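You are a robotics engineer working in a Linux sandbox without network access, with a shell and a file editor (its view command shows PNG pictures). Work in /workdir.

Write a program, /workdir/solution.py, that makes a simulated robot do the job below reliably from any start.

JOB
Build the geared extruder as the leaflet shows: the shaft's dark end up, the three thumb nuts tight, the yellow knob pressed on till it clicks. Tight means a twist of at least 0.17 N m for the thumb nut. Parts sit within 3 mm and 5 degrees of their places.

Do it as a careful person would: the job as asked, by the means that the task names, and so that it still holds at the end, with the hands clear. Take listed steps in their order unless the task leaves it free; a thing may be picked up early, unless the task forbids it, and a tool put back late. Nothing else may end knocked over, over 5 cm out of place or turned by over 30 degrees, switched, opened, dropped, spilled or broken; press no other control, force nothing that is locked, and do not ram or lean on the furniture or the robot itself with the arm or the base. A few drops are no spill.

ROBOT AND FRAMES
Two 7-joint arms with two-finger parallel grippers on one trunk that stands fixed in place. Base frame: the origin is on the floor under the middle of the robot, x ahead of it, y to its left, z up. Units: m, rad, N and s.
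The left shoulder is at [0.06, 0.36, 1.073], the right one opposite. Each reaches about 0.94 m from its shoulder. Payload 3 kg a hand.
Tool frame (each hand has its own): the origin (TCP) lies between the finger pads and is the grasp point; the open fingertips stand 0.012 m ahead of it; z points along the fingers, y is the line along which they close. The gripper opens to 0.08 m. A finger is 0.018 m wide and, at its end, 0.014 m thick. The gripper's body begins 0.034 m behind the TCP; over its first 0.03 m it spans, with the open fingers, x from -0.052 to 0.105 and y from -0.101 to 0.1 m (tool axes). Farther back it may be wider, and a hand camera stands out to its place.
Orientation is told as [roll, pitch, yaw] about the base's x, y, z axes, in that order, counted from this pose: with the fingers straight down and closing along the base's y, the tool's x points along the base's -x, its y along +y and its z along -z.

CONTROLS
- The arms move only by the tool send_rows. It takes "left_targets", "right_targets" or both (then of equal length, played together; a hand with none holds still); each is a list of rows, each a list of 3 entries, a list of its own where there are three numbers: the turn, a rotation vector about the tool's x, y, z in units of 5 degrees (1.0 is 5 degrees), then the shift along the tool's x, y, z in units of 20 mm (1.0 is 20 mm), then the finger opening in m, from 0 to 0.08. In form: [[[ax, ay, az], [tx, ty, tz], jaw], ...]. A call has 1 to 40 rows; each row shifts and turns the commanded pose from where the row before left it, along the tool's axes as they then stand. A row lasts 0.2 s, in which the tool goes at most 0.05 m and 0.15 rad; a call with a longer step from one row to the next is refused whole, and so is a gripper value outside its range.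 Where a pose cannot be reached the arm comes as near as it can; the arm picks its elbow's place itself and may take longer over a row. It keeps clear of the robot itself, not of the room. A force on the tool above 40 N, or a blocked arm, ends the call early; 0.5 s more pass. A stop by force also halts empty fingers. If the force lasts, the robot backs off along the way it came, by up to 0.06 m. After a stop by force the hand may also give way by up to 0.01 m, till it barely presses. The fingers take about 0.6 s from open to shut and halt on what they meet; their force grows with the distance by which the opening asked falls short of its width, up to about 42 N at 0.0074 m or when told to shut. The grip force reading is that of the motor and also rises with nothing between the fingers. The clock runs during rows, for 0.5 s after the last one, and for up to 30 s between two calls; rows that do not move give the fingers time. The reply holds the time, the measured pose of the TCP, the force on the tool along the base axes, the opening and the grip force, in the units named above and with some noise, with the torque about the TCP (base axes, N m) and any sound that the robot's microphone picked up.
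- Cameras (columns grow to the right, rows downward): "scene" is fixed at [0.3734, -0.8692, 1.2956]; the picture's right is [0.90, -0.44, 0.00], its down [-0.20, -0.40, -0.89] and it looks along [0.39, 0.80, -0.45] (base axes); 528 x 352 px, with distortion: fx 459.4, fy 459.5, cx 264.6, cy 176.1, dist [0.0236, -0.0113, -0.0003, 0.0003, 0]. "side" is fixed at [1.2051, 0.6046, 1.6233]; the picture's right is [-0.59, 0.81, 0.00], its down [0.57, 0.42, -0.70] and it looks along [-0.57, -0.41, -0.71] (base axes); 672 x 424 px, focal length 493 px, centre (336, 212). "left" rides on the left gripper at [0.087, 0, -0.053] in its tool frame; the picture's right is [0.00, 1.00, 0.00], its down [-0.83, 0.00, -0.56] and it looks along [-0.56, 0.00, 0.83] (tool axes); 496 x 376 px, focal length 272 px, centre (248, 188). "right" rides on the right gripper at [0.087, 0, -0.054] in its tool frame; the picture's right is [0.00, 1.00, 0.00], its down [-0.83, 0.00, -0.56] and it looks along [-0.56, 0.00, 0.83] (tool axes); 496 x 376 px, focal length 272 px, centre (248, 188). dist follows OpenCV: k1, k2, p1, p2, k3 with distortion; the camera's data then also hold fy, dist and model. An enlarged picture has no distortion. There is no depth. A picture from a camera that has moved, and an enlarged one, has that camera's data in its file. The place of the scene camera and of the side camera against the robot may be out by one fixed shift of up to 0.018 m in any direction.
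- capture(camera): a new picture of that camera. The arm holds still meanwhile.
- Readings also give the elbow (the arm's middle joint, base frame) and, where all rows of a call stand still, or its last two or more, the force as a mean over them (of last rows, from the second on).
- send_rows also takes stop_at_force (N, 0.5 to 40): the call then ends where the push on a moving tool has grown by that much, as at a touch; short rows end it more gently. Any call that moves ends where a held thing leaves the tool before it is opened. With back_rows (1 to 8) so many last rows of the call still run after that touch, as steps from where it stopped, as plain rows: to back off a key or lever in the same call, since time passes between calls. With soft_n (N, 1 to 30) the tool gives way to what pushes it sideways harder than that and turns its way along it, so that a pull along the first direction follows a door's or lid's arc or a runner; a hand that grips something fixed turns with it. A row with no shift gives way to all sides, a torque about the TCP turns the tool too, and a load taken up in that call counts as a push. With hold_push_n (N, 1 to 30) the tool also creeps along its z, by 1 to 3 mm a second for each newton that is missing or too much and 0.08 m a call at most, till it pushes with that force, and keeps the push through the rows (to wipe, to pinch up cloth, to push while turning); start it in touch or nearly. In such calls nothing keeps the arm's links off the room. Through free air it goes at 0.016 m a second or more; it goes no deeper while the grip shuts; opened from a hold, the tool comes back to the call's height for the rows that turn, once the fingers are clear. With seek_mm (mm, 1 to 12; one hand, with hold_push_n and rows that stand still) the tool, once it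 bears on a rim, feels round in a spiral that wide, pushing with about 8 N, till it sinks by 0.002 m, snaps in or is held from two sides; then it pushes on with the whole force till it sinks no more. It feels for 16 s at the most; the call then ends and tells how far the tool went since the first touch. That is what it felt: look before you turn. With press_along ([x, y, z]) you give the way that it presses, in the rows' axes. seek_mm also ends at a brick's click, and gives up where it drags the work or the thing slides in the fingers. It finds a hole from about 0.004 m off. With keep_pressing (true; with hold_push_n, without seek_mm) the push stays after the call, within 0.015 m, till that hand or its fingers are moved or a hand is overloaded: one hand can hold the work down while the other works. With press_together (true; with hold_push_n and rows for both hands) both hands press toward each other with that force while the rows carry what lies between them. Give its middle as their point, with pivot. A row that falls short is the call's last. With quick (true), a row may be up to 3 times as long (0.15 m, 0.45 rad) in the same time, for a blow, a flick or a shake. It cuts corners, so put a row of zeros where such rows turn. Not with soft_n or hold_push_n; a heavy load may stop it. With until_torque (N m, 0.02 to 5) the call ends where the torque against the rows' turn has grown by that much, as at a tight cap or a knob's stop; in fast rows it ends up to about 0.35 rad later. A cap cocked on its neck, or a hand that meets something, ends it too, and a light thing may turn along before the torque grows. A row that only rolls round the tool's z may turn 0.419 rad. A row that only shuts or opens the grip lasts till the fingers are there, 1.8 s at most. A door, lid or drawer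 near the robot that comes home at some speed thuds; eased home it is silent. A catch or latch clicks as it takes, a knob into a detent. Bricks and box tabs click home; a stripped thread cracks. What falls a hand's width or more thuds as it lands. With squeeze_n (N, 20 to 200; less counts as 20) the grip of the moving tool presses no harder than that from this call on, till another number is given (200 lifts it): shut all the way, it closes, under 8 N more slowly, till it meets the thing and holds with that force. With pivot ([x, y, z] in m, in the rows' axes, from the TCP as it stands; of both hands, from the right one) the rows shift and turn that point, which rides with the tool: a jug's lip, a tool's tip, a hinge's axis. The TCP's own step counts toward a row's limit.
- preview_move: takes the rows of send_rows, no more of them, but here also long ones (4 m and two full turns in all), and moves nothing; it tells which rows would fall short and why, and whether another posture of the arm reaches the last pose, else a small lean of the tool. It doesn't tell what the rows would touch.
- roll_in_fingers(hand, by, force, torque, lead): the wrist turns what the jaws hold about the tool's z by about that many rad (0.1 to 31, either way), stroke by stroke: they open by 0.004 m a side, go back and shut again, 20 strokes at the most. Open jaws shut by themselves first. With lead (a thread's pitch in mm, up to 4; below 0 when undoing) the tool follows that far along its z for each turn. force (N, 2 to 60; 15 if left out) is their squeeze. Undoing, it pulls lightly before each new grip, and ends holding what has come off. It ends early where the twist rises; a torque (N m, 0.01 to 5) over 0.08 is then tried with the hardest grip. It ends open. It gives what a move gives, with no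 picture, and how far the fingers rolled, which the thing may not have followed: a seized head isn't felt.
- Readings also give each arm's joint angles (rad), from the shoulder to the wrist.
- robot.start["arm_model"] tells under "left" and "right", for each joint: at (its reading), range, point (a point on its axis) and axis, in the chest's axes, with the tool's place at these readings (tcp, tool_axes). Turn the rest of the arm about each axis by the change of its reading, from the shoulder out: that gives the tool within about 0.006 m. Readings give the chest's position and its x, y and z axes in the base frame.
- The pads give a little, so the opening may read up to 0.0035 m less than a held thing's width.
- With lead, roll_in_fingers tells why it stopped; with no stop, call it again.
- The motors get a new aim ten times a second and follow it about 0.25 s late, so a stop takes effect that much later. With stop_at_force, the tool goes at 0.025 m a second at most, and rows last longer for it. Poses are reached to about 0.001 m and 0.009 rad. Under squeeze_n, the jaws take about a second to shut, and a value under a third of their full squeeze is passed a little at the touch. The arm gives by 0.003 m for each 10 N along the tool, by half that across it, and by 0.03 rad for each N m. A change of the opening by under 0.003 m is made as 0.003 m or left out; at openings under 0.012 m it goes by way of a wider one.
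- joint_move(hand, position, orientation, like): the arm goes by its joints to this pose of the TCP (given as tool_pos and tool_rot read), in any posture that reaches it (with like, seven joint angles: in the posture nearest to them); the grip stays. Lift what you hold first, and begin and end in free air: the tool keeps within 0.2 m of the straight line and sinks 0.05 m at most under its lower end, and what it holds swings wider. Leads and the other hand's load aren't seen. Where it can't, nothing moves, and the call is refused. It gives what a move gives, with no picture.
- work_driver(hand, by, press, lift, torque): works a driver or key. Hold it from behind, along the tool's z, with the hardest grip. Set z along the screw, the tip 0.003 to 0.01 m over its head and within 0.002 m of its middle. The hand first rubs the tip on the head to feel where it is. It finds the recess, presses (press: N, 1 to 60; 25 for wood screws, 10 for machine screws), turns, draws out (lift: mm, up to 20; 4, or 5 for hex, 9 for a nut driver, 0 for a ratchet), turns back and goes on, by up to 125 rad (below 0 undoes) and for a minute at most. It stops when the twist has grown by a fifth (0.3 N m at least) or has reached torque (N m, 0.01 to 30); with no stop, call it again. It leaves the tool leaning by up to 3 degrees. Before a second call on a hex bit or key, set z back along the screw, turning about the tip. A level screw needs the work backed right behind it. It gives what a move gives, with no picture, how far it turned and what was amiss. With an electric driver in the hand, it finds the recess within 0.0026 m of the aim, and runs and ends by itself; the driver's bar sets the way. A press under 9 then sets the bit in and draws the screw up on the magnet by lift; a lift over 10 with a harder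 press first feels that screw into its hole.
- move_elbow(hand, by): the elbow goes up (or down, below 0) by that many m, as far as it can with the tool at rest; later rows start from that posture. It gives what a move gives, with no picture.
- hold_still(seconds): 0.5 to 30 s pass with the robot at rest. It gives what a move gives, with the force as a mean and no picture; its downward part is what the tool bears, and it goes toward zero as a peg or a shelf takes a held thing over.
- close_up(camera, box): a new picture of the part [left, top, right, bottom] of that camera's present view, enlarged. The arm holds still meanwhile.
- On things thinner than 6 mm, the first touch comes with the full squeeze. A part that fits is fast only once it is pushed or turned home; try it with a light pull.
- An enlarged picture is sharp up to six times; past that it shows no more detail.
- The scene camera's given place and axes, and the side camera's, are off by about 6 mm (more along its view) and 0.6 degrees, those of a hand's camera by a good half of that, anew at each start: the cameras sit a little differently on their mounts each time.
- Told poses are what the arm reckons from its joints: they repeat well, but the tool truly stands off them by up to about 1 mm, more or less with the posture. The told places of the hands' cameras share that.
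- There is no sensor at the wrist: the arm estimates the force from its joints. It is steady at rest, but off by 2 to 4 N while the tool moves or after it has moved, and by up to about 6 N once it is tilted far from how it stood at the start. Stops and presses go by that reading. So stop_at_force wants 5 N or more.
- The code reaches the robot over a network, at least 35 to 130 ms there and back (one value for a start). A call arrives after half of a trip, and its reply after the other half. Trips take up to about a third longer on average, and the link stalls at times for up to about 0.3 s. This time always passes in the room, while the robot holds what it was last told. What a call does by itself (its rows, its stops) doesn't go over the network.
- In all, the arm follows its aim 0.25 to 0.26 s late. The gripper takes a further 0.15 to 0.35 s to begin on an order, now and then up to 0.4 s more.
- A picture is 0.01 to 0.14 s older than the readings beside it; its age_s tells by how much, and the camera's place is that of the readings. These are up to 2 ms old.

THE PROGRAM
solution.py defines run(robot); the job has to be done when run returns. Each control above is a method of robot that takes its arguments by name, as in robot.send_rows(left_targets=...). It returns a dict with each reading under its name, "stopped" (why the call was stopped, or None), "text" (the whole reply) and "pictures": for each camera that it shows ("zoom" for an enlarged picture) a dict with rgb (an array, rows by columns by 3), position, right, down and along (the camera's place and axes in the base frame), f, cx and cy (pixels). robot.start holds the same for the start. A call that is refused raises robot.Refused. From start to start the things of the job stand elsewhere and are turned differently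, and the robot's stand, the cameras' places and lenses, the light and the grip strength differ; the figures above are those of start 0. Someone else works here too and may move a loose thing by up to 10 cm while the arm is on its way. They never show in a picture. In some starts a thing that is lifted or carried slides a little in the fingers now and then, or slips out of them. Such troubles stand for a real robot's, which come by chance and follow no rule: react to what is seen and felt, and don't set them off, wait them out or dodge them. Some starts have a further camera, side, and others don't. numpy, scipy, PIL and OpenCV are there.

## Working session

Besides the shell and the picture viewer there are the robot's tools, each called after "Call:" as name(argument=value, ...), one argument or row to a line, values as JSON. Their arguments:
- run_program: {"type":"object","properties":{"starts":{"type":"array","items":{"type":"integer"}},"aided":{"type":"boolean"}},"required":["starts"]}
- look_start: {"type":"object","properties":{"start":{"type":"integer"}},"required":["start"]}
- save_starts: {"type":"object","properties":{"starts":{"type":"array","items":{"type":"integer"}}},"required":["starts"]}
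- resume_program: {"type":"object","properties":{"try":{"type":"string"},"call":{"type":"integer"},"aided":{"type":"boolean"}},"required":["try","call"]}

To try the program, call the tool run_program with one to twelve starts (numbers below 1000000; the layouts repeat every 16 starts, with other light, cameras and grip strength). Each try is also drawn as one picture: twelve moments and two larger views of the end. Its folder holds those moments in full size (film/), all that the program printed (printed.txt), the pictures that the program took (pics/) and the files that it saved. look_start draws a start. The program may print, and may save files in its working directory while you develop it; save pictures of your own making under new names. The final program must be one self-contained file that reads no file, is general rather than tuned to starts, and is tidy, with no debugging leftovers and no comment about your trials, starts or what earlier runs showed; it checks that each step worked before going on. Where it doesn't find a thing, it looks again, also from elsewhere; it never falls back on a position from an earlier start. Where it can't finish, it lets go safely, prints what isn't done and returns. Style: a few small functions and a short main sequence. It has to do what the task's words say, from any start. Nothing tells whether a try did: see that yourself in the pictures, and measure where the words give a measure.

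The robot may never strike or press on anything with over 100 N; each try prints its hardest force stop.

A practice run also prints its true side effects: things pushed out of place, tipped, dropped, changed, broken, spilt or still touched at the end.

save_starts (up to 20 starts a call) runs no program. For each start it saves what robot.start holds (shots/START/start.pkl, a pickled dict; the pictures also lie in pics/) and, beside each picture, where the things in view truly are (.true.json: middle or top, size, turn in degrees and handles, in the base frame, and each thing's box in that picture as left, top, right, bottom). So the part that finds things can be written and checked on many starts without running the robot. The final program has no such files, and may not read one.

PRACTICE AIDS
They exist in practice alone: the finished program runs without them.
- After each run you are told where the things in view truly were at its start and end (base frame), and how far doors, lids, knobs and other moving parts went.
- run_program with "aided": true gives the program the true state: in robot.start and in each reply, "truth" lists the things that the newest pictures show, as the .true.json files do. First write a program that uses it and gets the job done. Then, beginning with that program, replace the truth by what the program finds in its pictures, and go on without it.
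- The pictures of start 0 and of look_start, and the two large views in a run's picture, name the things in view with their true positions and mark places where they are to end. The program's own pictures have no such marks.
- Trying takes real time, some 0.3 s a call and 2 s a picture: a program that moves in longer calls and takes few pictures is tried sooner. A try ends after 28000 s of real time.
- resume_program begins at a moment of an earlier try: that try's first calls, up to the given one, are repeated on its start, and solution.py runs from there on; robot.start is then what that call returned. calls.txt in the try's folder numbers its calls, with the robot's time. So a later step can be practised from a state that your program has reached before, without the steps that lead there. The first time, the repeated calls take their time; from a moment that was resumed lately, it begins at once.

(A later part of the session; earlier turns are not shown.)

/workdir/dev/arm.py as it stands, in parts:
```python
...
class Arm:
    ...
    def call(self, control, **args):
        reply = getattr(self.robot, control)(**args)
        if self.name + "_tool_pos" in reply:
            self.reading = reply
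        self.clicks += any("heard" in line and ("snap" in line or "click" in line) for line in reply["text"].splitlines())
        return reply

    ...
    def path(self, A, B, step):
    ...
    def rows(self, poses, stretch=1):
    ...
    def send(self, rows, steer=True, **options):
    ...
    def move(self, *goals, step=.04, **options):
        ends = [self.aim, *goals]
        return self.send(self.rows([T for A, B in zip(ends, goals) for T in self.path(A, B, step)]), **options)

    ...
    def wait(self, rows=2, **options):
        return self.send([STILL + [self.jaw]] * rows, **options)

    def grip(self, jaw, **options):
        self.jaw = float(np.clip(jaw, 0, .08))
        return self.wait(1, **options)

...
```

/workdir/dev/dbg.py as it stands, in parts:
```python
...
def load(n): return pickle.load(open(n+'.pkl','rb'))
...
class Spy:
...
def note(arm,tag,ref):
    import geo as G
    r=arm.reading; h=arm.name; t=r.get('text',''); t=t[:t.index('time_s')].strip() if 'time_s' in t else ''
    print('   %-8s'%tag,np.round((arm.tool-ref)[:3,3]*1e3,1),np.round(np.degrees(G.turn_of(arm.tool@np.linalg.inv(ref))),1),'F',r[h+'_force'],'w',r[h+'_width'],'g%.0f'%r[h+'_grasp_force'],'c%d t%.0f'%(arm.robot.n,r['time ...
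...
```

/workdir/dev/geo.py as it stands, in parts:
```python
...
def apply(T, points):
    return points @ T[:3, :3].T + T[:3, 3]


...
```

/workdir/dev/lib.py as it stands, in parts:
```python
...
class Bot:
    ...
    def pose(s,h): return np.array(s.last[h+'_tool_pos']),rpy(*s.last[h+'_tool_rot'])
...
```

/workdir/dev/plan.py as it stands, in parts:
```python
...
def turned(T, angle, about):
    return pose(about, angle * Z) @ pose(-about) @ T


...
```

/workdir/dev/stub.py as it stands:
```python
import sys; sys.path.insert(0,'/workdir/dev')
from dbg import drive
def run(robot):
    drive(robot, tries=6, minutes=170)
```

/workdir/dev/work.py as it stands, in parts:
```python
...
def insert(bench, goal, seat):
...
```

```bash
cd /workdir; sed -n 797,806p runs/037_start84/calls.txt | cut -c1-200; cat > solution.py <<'E'
import sys; sys.path.insert(0,'/workdir/dev')
from dbg import *
from work import *
def run(robot):
    np.set_printoptions(precision=2,suppress=True,linewidth=190)
    sys.stdout=open('log.txt','w',buffering=1)
    s0=pickle.load(open('/workdir/shots/0/start.pkl','rb')); robot=Spy(robot); st=dict(s0); st.update({k:v for k,v in robot.start.items() if k!='pictures'}); robot.start=st
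    arm=Arm(robot,'right'); first=arm.aim; axis=apply(first,FINGERTIP*Z); jaw=.0314; arm.jaw=jaw
    def say(tag): note(arm,'%s %s'%(tag,arm.reading['right_wrist_torque']),first)
    def to(a,b,**k): return arm.send(arm.rows([turned(first,np.radians(x),axis) for x in np.linspace(a,b,int(abs(a-b)/2)+1)[1:]]),steer=False,**k)
    say('start')
    for a in range(0,-40,-8): to(a,a-8); say('open')
    to(-40,0); say('back')
    to(0,-30,until_torque=.1); say('open until .1'); arm.move(first)
    to(0,-30,until_torque=.2); say('open until .2'); arm.move(first)
    arm.grip(0,squeeze_n=34); say('shut')
    for a in range(0,-60,-4): to(a,a-4); say('shut')
    arm.wait(10); say('rest'); arm.grip(jaw); say('opened'); arm.move(first)
    for lim in (.2,.3,.4,.5,.7):
        arm.move(turned(first,.2,axis)); arm.move(first); arm.grip(0,squeeze_n=34); say('shut'); to(0,-30,until_torque=lim); say('until %.1f'%lim); arm.grip(jaw); say('opened'); arm.move(first)
    arm.grip(0,squeeze_n=200); say('hard')
    for a in range(0,-32,-4): to(a,a-4); say('hard')
    arm.grip(jaw); say('opened'); arm.move(first)
    up=pose(axis,Rotation.align_vectors([-Z],[first[:3,2]])[0].as_matrix())@pose(-axis)@first; arm.move(up); first=up; say('upright')
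    for t in (.2,.3,.5):
        r=arm.call('roll_in_fingers',hand='right',by=1.,force=30,torque=t,lead=1.); arm.aim=arm.tool; say('rolled')
E
```

```text
797 1404.6 s send_rows
798 1407.0 s send_rows
799 1407.1 s close_up
800 1407.5 s close_up
801 1408.5 s send_rows
802 1409.7 s send_rows
803 1413.5 s send_rows
804 1414.7 s send_rows
805 1416.9 s send_rows
806 1418.6 s send_rows
```

Call:
resume_program(
  try="037_start84",
  call=801,
)

```text
start 84: the program ran to its end; ended at 1535 s after 74 calls; force stops 3, the hardest at 44 N; side effects: none; picture: runs/039_start84/film.png
truly, at the start (base frame, m): sealed bearing middle [0.745, 0.025, 0.758], turned -90.0 degrees; sealed bearing middle [0.745, 0.085, 0.758], turned -90.0 degrees; sealed bearing middle [0.745, 0.145, 0.758], turned -90.0 degrees; drive shaft middle [0.745, 0.205, 0.78], turned -90.0 degrees; large gear middle [0.68, 0.02, 0.755], turned 19.0 degrees; pinion middle [0.693, -0.143, 0.758], turned -84.0 degrees; brass drive roller middle [0.801, 0.264, 0.746], turned -123.0 degrees; nylon sleeve middle [0.855, 0.195, 0.759], turned -90.0 degrees; idler bridge middle [0.785, -0.22, 0.767], turned -90.0 degrees; long spacer middle [0.704, -0.197, 0.767], turned -159.0 degrees; bearing cover middle [0.835, -0.324, 0.763], turned -90.0 degrees; thumb nut middle [0.711, -0.505, 0.747], turned -22.0 degrees; thumb nut middle [0.763, -0.386, 0.756], turned -123.0 degrees; thumb nut middle [0.745, -0.428, 0.756], turned -174.0 degrees; feed knob middle [0.699, -0.323, 0.757], turned 57.0 degrees; extruder base middle [0.795, -0.096, 0.8], turned -90.0 degrees
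truly, at the end (base frame, m): sealed bearing middle [0.798, -0.111, 0.795], turned -60.0 degrees; sealed bearing middle [0.798, -0.131, 0.821], turned 115.0 degrees; sealed bearing middle [0.798, -0.111, 0.841], turned -114.0 degrees; drive shaft middle [0.798, -0.111, 0.823], turned 168.0 degrees; large gear middle [0.798, -0.111, 0.807], turned -175.0 degrees; pinion middle [0.798, -0.077, 0.808], turned -86.0 degrees; brass drive roller middle [0.798, -0.111, 0.82], turned -73.0 degrees; nylon sleeve middle [0.798, -0.111, 0.83], turned -73.0 degrees; idler bridge middle [0.798, -0.128, 0.816], turned -91.0 degrees; long spacer middle [0.799, -0.05, 0.816], turned -177.0 degrees; bearing cover middle [0.798, -0.093, 0.839], turned -91.0 degrees; thumb nut middle [0.711, -0.505, 0.747], turned -22.0 degrees; thumb nut middle [0.825, -0.136, 0.851], turned 159.0 degrees; thumb nut middle [0.769, -0.135, 0.851], turned 153.0 degrees; feed knob middle [0.7, -0.32, 0.757], turned 57.0 degrees; extruder base middle [0.798, -0.092, 0.8], turned -91.0 degrees
```

```bash
cd /workdir; cp dev/stub.py solution.py; sed 's/  */ /g; s/\[ /[/g; s/ c[0-9]* t[0-9]*//' runs/039_start84/log.txt | cut -c1-260
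```

```text
 start [0.07, -0.22, 0.17] [0. 0. 0.] [-0. 0. 0.] F [0.1, 0.0, -0.7] w 0.0312 g0 
 open [-0.1, -0.18, 0.06] [-0.9 0.6 -0.6] [0.1 0.1 -7.8] F [0.0, 0.9, -1.2] w 0.0312 g0 
 open [-0.06, -0.27, 0.0] [-1.2 0.8 0.3] [0.3 0.1 -16.1] F [0.1, 1.3, -0.8] w 0.0312 g0 
 open [0.08, -0.39, 0.05] [-1.2 0.7 -0.4] [0.3 0. -24. ] F [-0.5, 0.6, -2.5] w 0.0312 g0 
 open [0.11, -0.08, 0.12] [-1.3 0.9 -0.6] [0.4 0.1 -31.9] F [-0.3, 0.3, -2.0] w 0.0312 g0 
 open [0.08, -0.11, 0.26] [-1.7 1. -0.6] [0.4 0.2 -40.2] F [0.7, -0.5, -1.8] w 0.0312 g0 
 back [0.09, -0.42, 0.22] [-0.7 0. -0.6] [-0. -0. -0.1] F [-1.7, -1.0, -1.0] w 0.0312 g0 
 [call 7 stopped: stopped in row 14 (right hand): the torque grew by the amount asked]
 open until .1 [0.19, -0.46, 0.14] [-1.6 0.9 -0.4] [0.4 -0. -26.7] F [-1.3, -0.8, -3.0] w 0.0312 g0 
 [call 9 stopped: stopped in row 3 (right hand): the torque grew by the amount asked]
 open until .2 [0.14, -0.25, 0.21] [-0.1 0.4 -0.1] [-0.1 0.2 -4.7] F [-0.6, -1.0, 0.7] w 0.0312 g0 
 shut [0.13, -0.51, 0.15] [-0.1 -0.1 -0.1] [-0.2 -0.1 -0.3] F [-1.9, -1.1, 0.0] w 0.0224 g36 
 shut [0.06, -0.33, 0.64] [-0.8 0.2 0. ] [0. 0.1 -3.3] F [-2.8, -0.1, 0.7] w 0.0226 g36 
 shut [0.15, -0.14, 0.57] [-1.1 0.3 -0.2] [0. 0.1 -7.3] F [-1.5, -0.8, -0.3] w 0.0229 g36 
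 shut [0.28, 0.01, 0.43] [-1.8 -0.4 -0.2] [-0.2 -0.1 -11.4] F [-1.4, -2.5, 0.0] w 0.0229 g36 
 shut [0.21, -0.27, 0.56] [-1.4 0. -0.1] [0.1 0.1 -15.3] F [-1.7, -1.6, -1.4] w 0.0229 g36 
 shut [0.18, -0.15, 0.36] [-1.6 0.1 -0.2] [0.1 0.2 -19.7] F [-1.5, 0.2, -2.2] w 0.0229 g36 
 shut [0.2, -0.31, 0.19] [-1.2 -0.2 0.4] [0.1 -0.2 -23.9] F [0.1, -0.7, -1.8] w 0.0229 g36 
 shut [0.24, -0.24, 0.4] [-1.8 0.5 0.5] [-0. 0. -27.7] F [-0.7, -1.2, -2.0] w 0.0226 g36 
 shut [0.23, -0.2, 0.39] [-1.5 0.2 0.6] [0. 0.1 -31.7] F [-0.7, -1.1, -1.5] w 0.0224 g36 
 shut [0.17, -0.19, 0.62] [-1.6 0.5 0.7] [0.2 0.1 -35.5] F [-0.4, -0.7, -1.3] w 0.0221 g36 
 shut [0.02, -0.29, 0.74] [-1.5 0.6 0.7] [0.1 -0. -39.1] F [-0.1, -0.1, -1.6] w 0.0224 g36 
 shut [0.11, -0.42, 0.49] [-1.5 0.9 0.8] [0.2 -0.3 -43. ] F [-0.7, -0.5, -2.6] w 0.0226 g36 
 shut [-0.09, -0.45, 0.58] [-1.6 1. 0.9] [0.3 -0.3 -47.1] F [1.3, -0.9, -0.5] w 0.0229 g36 
 shut [0.11, -0.23, 0.41] [-2. 0.8 0.9] [0.4 -0.4 -51.4] F [1.4, -1.2, -0.7] w 0.0229 g36 
 shut [0.0, -0.46, 0.4] [-2.2 0.6 0.9] [0.4 -0.1 -55.5] F [-0.6, -1.7, -1.8] w 0.0229 g36 
 shut [-0.18, -0.65, 0.44] [-1.9 0.8 0.8] [-0. -0.2 -59.7] F [0.0, -1.7, -2.9] w 0.0229 g36 
 rest [-0.07, -0.6, 0.4] [-2. 0.7 0.8] [-0.1 -0.3 -59.7] F [-0.5, -1.7, -2.7] w 0.0229 g36 
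 opened [-0.16, -0.35, 0.11] [-2.6 1.4 -0.3] [0.2 -0.2 -59.8] F [-1.9, 1.2, -2.4] w 0.0309 g0 
 shut [0.04, -0.35, 0.15] [-0.5 -0.1 -0.4] [0.2 0.1 -0. ] F [-2.1, -0.1, -2.1] w 0.0221 g36 
 [call 33 stopped: stopped in row 3 (right hand): the torque grew by the amount asked]
 until 0.2 [-0.21, -0.01, 0.24] [-0.7 0. -0.3] [0.1 -0. -1.4] F [-0.7, -0.4, -1.8] w 0.0224 g36 
 opened [-0.19, 0.01, 0.11] [-1.8 0.5 0. ] [0.1 0.1 -0.8] F [0.6, 0.4, -1.5] w 0.0312 g0 
 shut [0.26, -0.15, 0.1] [-0.5 0. 0.2] [0.1 0.1 0.4] F [-0.3, -2.5, -2.2] w 0.0221 g36 
 [call 39 stopped: stopped in row 2 (right hand): the torque grew by the amount asked]
 until 0.3 [0.05, -0.17, 0.03] [-0.6 -0.3 0.1] [0.1 -0. -0.8] F [0.1, -2.7, -1.0] w 0.0221 g36 
 opened [0.21, -0.14, 0.24] [-1.6 0.1 0. ] [-0. 0. -0.7] F [1.0, -2.6, -0.4] w 0.0312 g0 
 shut [0.06, -0.36, 0.16] [-0.1 -0.4 -0.2] [-0. 0. 0.] F [-2.8, -0.1, -1.7] w 0.0221 g36 
 [call 45 stopped: stopped in row 3 (right hand): the torque grew by the amount asked]
 until 0.4 [-0.18, -0.51, 0.1] [-0.6 -0.6 -0.3] [-0. 0. -2.2] F [-1.8, 0.2, -0.6] w 0.0224 g36 
 opened [-0.09, -0.41, 0.14] [-0.8 0.2 -0.1] [-0. 0. -2.2] F [-2.2, 0.7, -1.1] w 0.0312 g0 
 shut [-0.08, -0.39, 0.17] [-0.3 0.2 0.2] [-0. 0. 0.] F [-3.0, 0.9, -1.8] w 0.0221 g36 
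 [call 51 stopped: stopped in row 3 (right hand): the torque grew by the amount asked]
 until 0.5 [-0.03, -0.66, 0.0] [-0.8 0. 0.1] [-0. -0.1 -3.1] F [-3.0, 0.1, -1.6] w 0.0224 g36 
 opened [-0.07, -0.5, 0.05] [-0.9 0. -0.1] [-0. -0.1 -3.1] F [-2.5, 1.4, -1.4] w 0.0312 g0 
 shut [0.2, -0.4, 0.1] [-0.3 0.1 0.2] [-0. -0.1 -0.1] F [-2.4, -2.3, -1.6] w 0.0221 g36 
 until 0.7 [0.35, -0.53, 0.23] [-1.3 0.4 0.4] [-0.1 0.1 -29.8] F [-1.5, -2.4, -0.7] w 0.0226 g37 
 opened [0.36, -0.53, 0.05] [-1.3 0.4 0.3] [-0.1 0.1 -29.8] F [-1.9, -2.5, -0.8] w 0.0317 g0 
 hard [-0.02, -0.19, 0.15] [-1. -0.2 0.6] [0.2 0.2 0.3] F [-1.7, 0.2, -1.7] w 0.0221 g36 
 hard [0.08, -0.1, 0.46] [-1.3 0.1 0.6] [0.3 0.2 -3.2] F [-2.0, -1.7, -2.5] w 0.0221 g36 
 hard [-0.02, -0.36, 0.64] [-0.9 0.6 0.5] [0. 0.2 -7.1] F [-3.5, 1.0, -1.3] w 0.0224 g36 
 hard [-0.03, -0.19, 0.65] [-1.5 0.2 0.6] [0.1 0.1 -11.2] F [-1.8, 0.3, -0.4] w 0.0226 g36 
 hard [0.06, -0.43, 0.45] [-1.4 0.4 0.6] [0.2 0.1 -15.2] F [0.6, -1.2, -0.1] w 0.0229 g36 
 hard [0.21, -0.26, 0.44] [-1.3 0.6 0.6] [0.3 0.1 -19.5] F [-0.5, -1.5, -0.3] w 0.0229 g36 
 hard [0.2, -0.26, 0.56] [-1.4 0.4 0.6] [0.1 0.1 -23.4] F [-1.2, -1.6, 0.4] w 0.0229 g36 
 hard [-0.01, -0.24, 0.33] [-1.6 0.7 0.6] [0.1 -0.1 -27.5] F [1.6, -1.6, 0.3] w 0.0229 g36 
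 hard [0.09, -0.45, 0.19] [-1.7 0.6 0.6] [0.2 -0.1 -31.9] F [0.3, -1.6, 0.4] w 0.0226 g36 
 opened [0.06, -0.37, 0.1] [-1.8 0.6 0.5] [0.2 -0.1 -31.9] F [-2.0, -0.4, 0.4] w 0.0317 g0 
 upright [-0.02, -0.26, 0.24] [-0.8 -0.6 0.3] [0.2 -0. 0. ] F [-1.7, -0.5, -3.2] w 0.0317 g0 
 [call 72 says: fingers rolled: 0.035 | strokes: 2]
 [call 72 stopped: the twist at the wrist rose to the torque asked for]
 rolled [-0.08, -0.21, 0.08] [-0.7 0.9 0.1] [0.1 -0. -3.9] F [-0.4, 0.9, -0.5] w 0.0354 g0 
 [call 73 says: fingers rolled: 0.035 | strokes: 2]
 [call 73 stopped: the twist at the wrist rose to the torque asked for]
 rolled [0.02, -0.08, 0.18] [-0.5 0.6 0.1] [-0. -0.1 -8.3] F [-0.6, 0.6, -2.1] w 0.0356 g0 
 [call 74 says: fingers rolled: 0.995 | strokes: 1]
 rolled [0.14, -0.31, 0.15] [0.7 -0.1 -0.1] [-0.2 -0.2 -65.1] F [-1.1, -1.2, -2.6] w 0.0359 g0 
```

```bash
cd /workdir; python3 - <<'E'
import re,glob,collections
D=collections.defaultdict(list)
for f in sorted(glob.glob('runs/03[3-7]_*/log.txt')):
    st=f.split('start')[-1].split('/')[0]
    if st in('82','85','91','86','93'): L=open(f).read().split('== checkpoint')[0].splitlines() if st!='82' else []
    else: L=open(f).read().splitlines()
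    for l in L:
        m=re.search(r'v\d+_(\w+) score ([\d.]+).*weight (-?\d+) at \[(.*)\] tilt ([\d.]+)',l)
        if m: D[m[1]].append((float(m[2]),int(m[3]),st,float(m[5])))
for k,v in D.items():
    v.sort(); print(k,len(v),'median %.2f'%v[len(v)//2][0],' '.join('%.2f/%d(%s,%.0f)'%x for x in v if x[0]<.66))
E
dev/lg 037_start90 "checkpoint 13 " | grep -v "feel\|nut left\|_nut score" | head -60
```

```text
cover 14 median 0.89 
gear 14 median 0.80 
bridge 17 median 0.80 0.00/0(80,136)
knob 14 median 0.87 
bearing 47 median 0.88 0.13/-10(90,1) 0.58/8(95,0)
nut 79 median 0.79 0.00/0(80,45) 0.01/-7(94,129) 0.01/-3(83,50) 0.32/-3(90,161) 0.38/3(80,164) 0.39/5(67,4) 0.40/0(80,25) 0.45/9(90,0) 0.45/11(83,3) 0.55/35(94,1) 0.57/16(80,2) 0.57/27(90,1) 0.58/13(80,5) 0.60/9(81,0)
pinion 15 median 0.85 
roller 14 median 0.83 
sleeve 22 median 0.77 0.00/-4(64,58) 0.39/4(64,55) 0.40/4(64,55) 0.40/5(64,0) 0.40/5(64,54) 0.46/1(64,16) 0.58/16(64,0)
shaft 16 median 0.85 
spacer 49 median 0.35 0.02/-33(74,73) 0.08/-21(74,90) 0.14/-20(74,91) 0.16/-16(74,80) 0.17/-23(74,99) 0.17/-13(74,86) 0.18/-22(74,80) 0.18/-21(74,1) 0.24/-11(74,78) 0.25/-11(74,80) 0.25/-11(74,81) 0.25/-10(74,78) 0.25/-9(74,79) 0.25/-9(74,94) 0.26/-8(74,79) 0.28/-7(74,85) 0.28/-7(74,85) 0.29/-6(74,47) 0.29/-5(74,85) 0.30/-6(74,85) 0.30/-5(74,94) 0.30/-4(74,91) 0.33/-3(74,86) 0.33/-2(74,86) 0.35/0(74,90) 0.35/0(74,92) 0.36/0(86,93) 0.47/18(74,90) 0.49/20(74,94) 0.50/21(74,94) 0.50/22(74,94) 0.50/22(74,94) 0.51/22(74,95) 0.51/24(74,94) 0.52/24(74,94)
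== checkpoint 13 call 842 t 1453
thumb nut direct right cost 1.7 g 1.0 tilt 0>0 lean 12>12 w23 tcp [-2.5 -0.7 18.4] z 51.6 closing -135 call 842
 in hand [-0.33 0.1 -0.33] [-0.17 1.2 0.38]
 lined 3 [0.2 0.1 0.2] [-0.1 -0.2 -0. ] F [1.2, 1.5, 1.6] w 0.023 g34 c861
 slid [-0.2 0.3 1.3] [-0.2 -0.2 0.1] F [0.1, 1.0, 3.1] w 0.023 g33 c862
 in hand [0.06 0.04 0.18] [0.53 -1.38 3.25]
The thumb nut: it sits badly in the fingers.
 set down [0.2 0.7 1.1] [-0.1 -0.1 -0.1] F [0.9, 0.9, 4.6] w 0.023 g34 c879
thumb nut direct right cost 1.6 g 1.0 tilt 0>0 lean 12>12 w23 tcp [-2.5 -0.7 18.4] z 51.6 closing -135 call 887
 in hand [-0.55 0.07 -1.16] [-0.48 0.8 -0.31]
The thumb nut: it sits badly in the fingers.
 set down [-0.4 0.4 -0.1] [0.1 -0.1 -0.2] F [0.9, 0.4, 1.4] w 0.0223 g34 c902
thumb nut direct right cost 1.6 g 1.0 tilt 3>0 lean 9>12 w23 tcp [-2.5 -0.7 18.4] z 51.6 closing -135 call 910
 in hand [0.1 -0.04 0.26] [0.2 -0.28 -0.42]
The thumb nut: it sits badly in the fingers.
 set down [-0. -0.1 1. ] [-0.1 -0.1 -0.1] F [0.3, -0.2, 5.0] w 0.023 g34 c925
thumb nut direct right cost 1.7 g 1.0 tilt 0>1 lean 12>12 w23 tcp [-2.5 -0.7 18.4] z 51.6 closing -135 call 1017
 in hand [-0.23 0.05 -0.23] [-0.2 1.68 0.18]
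 lined 7 [0.1 -0.1 -0.9] [-0. -0.1 0.1] F [-0.1, 0.3, 2.7] w 0.0223 g34 c1032
 slid [-0.1 0.2 1. ] [0.1 0.1 0.1] F [-0.3, 1.0, 5.5] w 0.0223 g34 c1033
 started [-2.1 -3.6 7. ] [1.4 -0. 65.3] F [-0.2, 4.1, 4.5] w 0.0223 g34 c1042
 seated at [-0.13 -0.05 6.15]
 strokes right span 120 pitch 16 [-3.3 -0.88 17.3 ]
The thumb nut: the arm does not get there.
 [call 1112 says: right (row 4: the arm is stretched; short by 0.013 m and 0.0 rad)]
 [call 1116 says: right (row 3: the arm is stretched; short by 0.045 m and 0.0 rad)]
 [call 1118 says: right (row 2: the arm is stretched; short by 0.031 m and 0.0 rad)]
 seated at [0.07 -0.06 1.21]
 strokes right span 140 pitch 22 [-2.07 -0.56 17.77]
 [call 1139 stopped: stopped in row 8 (right hand): the held thing left the tool]
The thumb nut: the fingers missed the nut.
 [call 1142 says: right (row 4: the arm is stretched; short by 0.013 m and 0.0 rad)]
thumb nut direct right cost 1.5 g 1.0 tilt 0>0 lean 12>12 w23 tcp [-2.5 -0.7 18.4] z 51.6 closing -135 call 1145
 f215_base score 0.11 moved [-2.77 -5.01 -0.16] tilt 0.6
 f216_base score 0.10 moved [18.88 14.73 -0.2 ] tilt 0.3
The thumb nut: the base is not where it was.
FAILED Traceback (most recent call last):
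 File "/workdir/dev/dbg.py", line 125, in drive
 W.mount(b,W.STEPS[k],tries); checkpoint(b,robot,k+1); print('wall',time.strftime('%X'))
 ~~~~~~~^^^^^^^^^^^^^^^^^^^^
 File "/workdir/dev/work.py", line 529, in mount
 raise Trouble("the %s could not be mounted" % seat.kind.name)
bench.Trouble: the thumb nut could not be mounted

 [call 1158 stopped: stopped in row 10 (right hand): the force on the tool passed its limit at 53 N]
LETGO y", line 208, in set_down
 bench.travel(arm, raised(goal, .025) @ inv(offset))
 ~~~~~~~~~~~~^^^^^^^^^^^^^^^^^^^^^^^^^^^^^^^^^^^^^^^
 File "/workdir/dev/bench.py", line 102, in travel
 self.fly(arm, goal, jaw)
 ~~~~~~~~^^^^^^^^^^^^^^^^
 File "/workdir/dev/bench.py", line 89, in fly
 raise Trouble(stopped)
bench.Trouble: stopped in row 10 (right hand): the force on the tool passed its limit at 53 N; the commanded pose is now the measured one

07:05:35 402.137311984
```

```bash
cd /workdir; dev/lg 037_start83 "checkpoint 12 " | head -24; echo; dev/lg 037_start94 "checkpoint 12 " | head -14; echo;  dev/lg 037_start95 "checkpoint 10 " | grep -v "passed its\|feel" | head -60
```

```text
== checkpoint 12 call 671 t 1111
thumb nut staging right cost 19.1 g 3.2 tilt 180>105 lean 52>23 w23 tcp [-4.6 -1.2 -4.6] z -42.8 closing -0 call 671
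 f146_nut score 0.60 moved [-0.41 -0.04 -0.05] tilt 179.4
 set down [-0. 0.2 0.3] [0.1 0.1 -0.1] F [-1.9, 0.8, 1.3] w 0.0226 g38 c683
 v147_nut score 0.45 weight 11 at [648.1 -67.5 757.8] tilt 2.6 low 12.2
The thumb nut: it does not come to stand upright.
 v148_nut score 0.79 weight 21 at [658.8 -63.9 746.6] tilt 0.0 low 1.2
thumb nut direct left cost 1.1 g 0.8 tilt 0>0 lean 0>0 w23 tcp [0. 0. 16.8] z 51.6 closing 75 call 697
 f149_nut score 0.46 moved [0.1 1.57 0.78] tilt 0.0
The thumb nut: it is not in the fingers.
 v150_nut score 0.01 weight -3 at [669.3 -54.9 749.9] tilt 49.5 low -0.4
 v152_nut score 0.85 weight 98 at [617.5 13.2 746.2] tilt 0.0 low 0.9
thumb nut direct left cost 1.1 g 0.9 tilt 0>0 lean 0>0 w23 tcp [0. 0. 18.] z 51.6 closing 75 call 746
 f153_nut score 0.55 moved [0.23 -0.2 -0.48] tilt 0.4
 f155_nut score 0.52 moved [-0.15 0.17 -0.08] tilt 0.1
 in hand [0.12 -0.18 0.08] [-0.26 -0.31 0.36]
 lined 5 [-0.2 -0.1 -0. ] [0.1 -0.1 0. ] F [0.8, -0.2, 1.2] w 0.0226 g38 c763
 slid [-0.2 -0.5 0.3] [0.1 -0.1 0. ] F [2.1, 1.0, 1.4] w 0.0226 g38 c764
 started [-1.5 0.3 5.8] [0.3 0.2 -85.1] F [1.3, 1.4, 4.3] w 0.0226 g38 c765
 f157_nut score 0.63 moved [0.04 0.24 6.07] tilt 0.4
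 seated at [-0.26 0.03 6.07]
 strokes left span 230 pitch 0 [0. 0. 16.8]
 f159_nut score 0.62 moved [-0.06 0.1 0.26] tilt 0.3
 nut left 6.33 phase 5.8 score 0.62 [-0.1 0.1] c776 t1272 06:28:20

== checkpoint 12 call 776 t 1358
thumb nut direct right cost 1.0 g 0.8 tilt 0>0 lean 0>0 w23 tcp [0. 0. 16.8] z 51.6 closing -165 call 776
 f155_nut score 0.04 moved [-8.24 2.42 -0.06] tilt 0.4
The thumb nut: it is not where it was.
 v156_nut score 0.01 weight -7 at [721.4 -364.4 754.6] tilt 129.4 low 1.0
 v158_nut score 0.85 weight 107 at [695.6 -370.7 755.5] tilt 0.0 low 10.2
thumb nut direct right cost 1.0 g 0.8 tilt 0>0 lean 0>0 w23 tcp [0. 0. 16.8] z 51.6 closing -165 call 818
 f159_nut score 0.56 moved [0.02 0.14 -0.67] tilt 0.2
 f161_nut score 0.46 moved [-0.05 0.22 0.02] tilt 0.4
 in hand [-0. 0.22 -0.02] [0.65 -0.79 0.51]
 lined 2 [0.6 -0.1 -0.1] [0.2 -0.2 0.1] F [0.4, -0.6, -0.1] w 0.0222 g37 c838
 slid [-0.1 -0.4 -0.2] [-0.2 0.1 0.1] F [1.0, -0.2, 0.3] w 0.0222 g37 c839
 started [0.6 -0.8 5.6] [0.6 -0.3 34.9] F [-0.5, -0.7, 3.4] w 0.0222 g36 c840
 f163_nut score 0.64 moved [-0.13 -0.03 5.54] tilt 0.3

== checkpoint 10 call 499 t 896
bearing staging left cost 2.6 g 2.0 tilt 0>0 lean 0>0 w22 tcp [0. 0. 15.2] z -59.3 closing 60 call 499
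 f102_bearing score 0.63 moved [1.1 0.5 -0.55] tilt 0.3
 [call 510 stopped: stopped in row 8 (left hand): the held thing left the tool]
 set down [-0.6 -0.3 4.3] [-0.2 0.1 -0.3] F [1.2, -0.2, -1.4] w 0.0 g26 c510
The bearing: it is not in the fingers.
 v103_bearing score 0.58 weight 8 at [645.4 84.5 743.8] tilt 0.0 low 0.5
 [call 539 says: right (row 4: the arm is stretched; short by 0.022 m and 0.0 rad)]
 v105_bearing score 0.85 weight 158 at [645.8 84.5 743.5] tilt 0.0 low 0.2
bearing direct right cost 4.8 g 2.6 tilt 0>0 lean 0>0 w22 tcp [0. 0. 16.] z 43.6 closing 165 call 548
 f106_bearing score 0.43 moved [-0.09 0.37 -0.18] tilt 0.7
 f108_shaft score 0.63 moved [-0. 0. -0.07] tilt 0.1
 f109_bearing score 0.80 moved [0.05 -0.15 0.07] tilt 0.2
 in hand [-0.08 -0.13 -0.07] [0.28 -0.21 -0.02]
 lean [0.05 0.3 0. ] drop 4.0
 lined 2 [0.1 0.4 0.3] [-0.1 -0.1 0.1] F [-0.8, -2.9, 1.3] w 0.0203 g37 c569
 slid [0.1 -0.1 0.7] [-0.1 -0.1 0.1] F [-3.2, -3.6, 5.5] w 0.0203 g37 c570
 shoved [0.1 -0.3 3.2] [-0. 0. -0.] F [-2.9, -4.3, 6.4] w 0.0203 g37 c573
 f110_base score 0.49 moved [-0.3 0.52 0.22] tilt 0.9
 f111_bearing score 0.59 moved [-0.02 -0.74 5.56] tilt 0.6
 seated at [0.79 -0.08 5.55]
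 push right cost 2.3 pitch -1 roll 0.3 stretch 0.688
 f113_bearing score 0.61 moved [0.33 0.3 -0.18] tilt 1.1
 lined 7 [-0.1 0.2 -0.6] [-0.1 0.3 0.1] F [-1.3, -2.9, 2.3] w 0.0103 g0 c585
 landed [-0.4 -0.3 5.6] [-0.1 0.3 0.1] F [-1.0, -3.5, 4.5] w 0.0103 g0 c586
 rubbed [0.9 0.7 5.1] [0.2 -0.4 0. ] F [-3.9, -2.9, 12.0] w 0.0104 g0 c587
 pushed [2.3 0.5 4.9] [0.3 -1.5 -0.1] F [-0.7, -2.3, 4.3] w 0.0103 g1 c588
 f115_bearing score 0.66 moved [0.5 -0.05 4.92] tilt 3.5
 seated at [0.06 0.45 4.93]
 push right cost 2.3 pitch -2 roll 0.4 stretch 0.688
 f117_bearing score 0.66 moved [0.11 0.09 -0.05] tilt 4.0
 lined 2 [-0.2 -0.1 0.2] [-0.1 0.1 -0. ] F [-1.3, -1.6, 0.4] w 0.0103 g0 c604
 landed [0.2 -0.1 5.2] [-0. 0. -0.] F [-2.7, -0.8, 2.4] w 0.0103 g0 c605
 rubbed [0.7 0.2 4.7] [0. -0.1 -0.1] F [-2.6, -2.5, 11.7] w 0.0104 g0 c606
 pushed [2.2 0.4 4.3] [0.1 -1.2 -0.2] F [-1.7, -0.6, 5.3] w 0.0103 g0 c607
 f119_bearing score 0.65 moved [0.27 0.05 4.33] tilt 3.2
 seated at [-0.03 0.23 4.33]
 push right cost 2.3 pitch -2 roll 0.3 stretch 0.687
 f121_bearing score 0.64 moved [0.01 0.03 0.15] tilt 3.9
 lined 7 [0. 0.2 -0. ] [0.1 0.1 -0.3] F [-0.9, -1.8, 2.9] w 0.0106 g0 c618
 landed [-0. 0.2 4.7] [0.1 0.1 -0.3] F [-2.0, -1.8, 1.5] w 0.0106 g0 c619
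 rubbed [0.9 0.8 4. ] [-0.3 -0.2 0.1] F [-4.8, -2.3, 13.0] w 0.0108 g1 c620
 pushed [2.2 0.7 3.7] [-0.2 -1.1 -0.1] F [-2.0, -3.5, 3.6] w 0.0107 g1 c621
 f123_bearing score 0.62 moved [0.56 -0.46 3.83] tilt 3.7
 seated at [0.49 0.53 3.83]
 push right cost 2.2 pitch -1 roll 0.3 stretch 0.688
 f125_bearing score 0.61 moved [-0.28 -0.17 0.15] tilt 2.9
 lined 2 [-0.6 -0.3 -0.3] [-0.2 -0.1 0.1] F [-0.6, -1.3, 0.9] w 0.0109 g0 c637
 landed [-0.6 0.4 4.1] [-0.2 -0.1 -0.3] F [-1.9, -1.1, 2.8] w 0.011 g0 c638
 rubbed [0.4 0.5 3.6] [-0.2 -0.4 -0.3] F [-4.2, -1.3, 11.7] w 0.011 g0 c639
 pushed [1.9 0.8 3.5] [-0.4 -1.2 -0.5] F [-2.0, -2.0, 4.1] w 0.011 g0 c640
 f127_bearing score 0.61 moved [0.1 -0.32 3.06] tilt 2.3
 seated at [0.34 0.08 3.06]
The bearing: it stands 3 mm proud.
 v128_bearing score 0.83 weight 50 at [796.9 -114.9 844.8] tilt 0.0 low 101.5
 f130_bearing score 0.61 moved [-0.09 -0.47 3.24] tilt 2.4
 seated at [0.5 -0.13 3.23]
 push right cost 2.3 pitch -1 roll 0.3 stretch 0.689
 f132_bearing score 0.66 moved [0.05 0.16 0.08] tilt 2.6
 lined 7 [-0.1 0.2 -0.1] [-0. 0.1 -0.3] F [-2.0, -1.4, 2.0] w 0.0105 g0 c661
```

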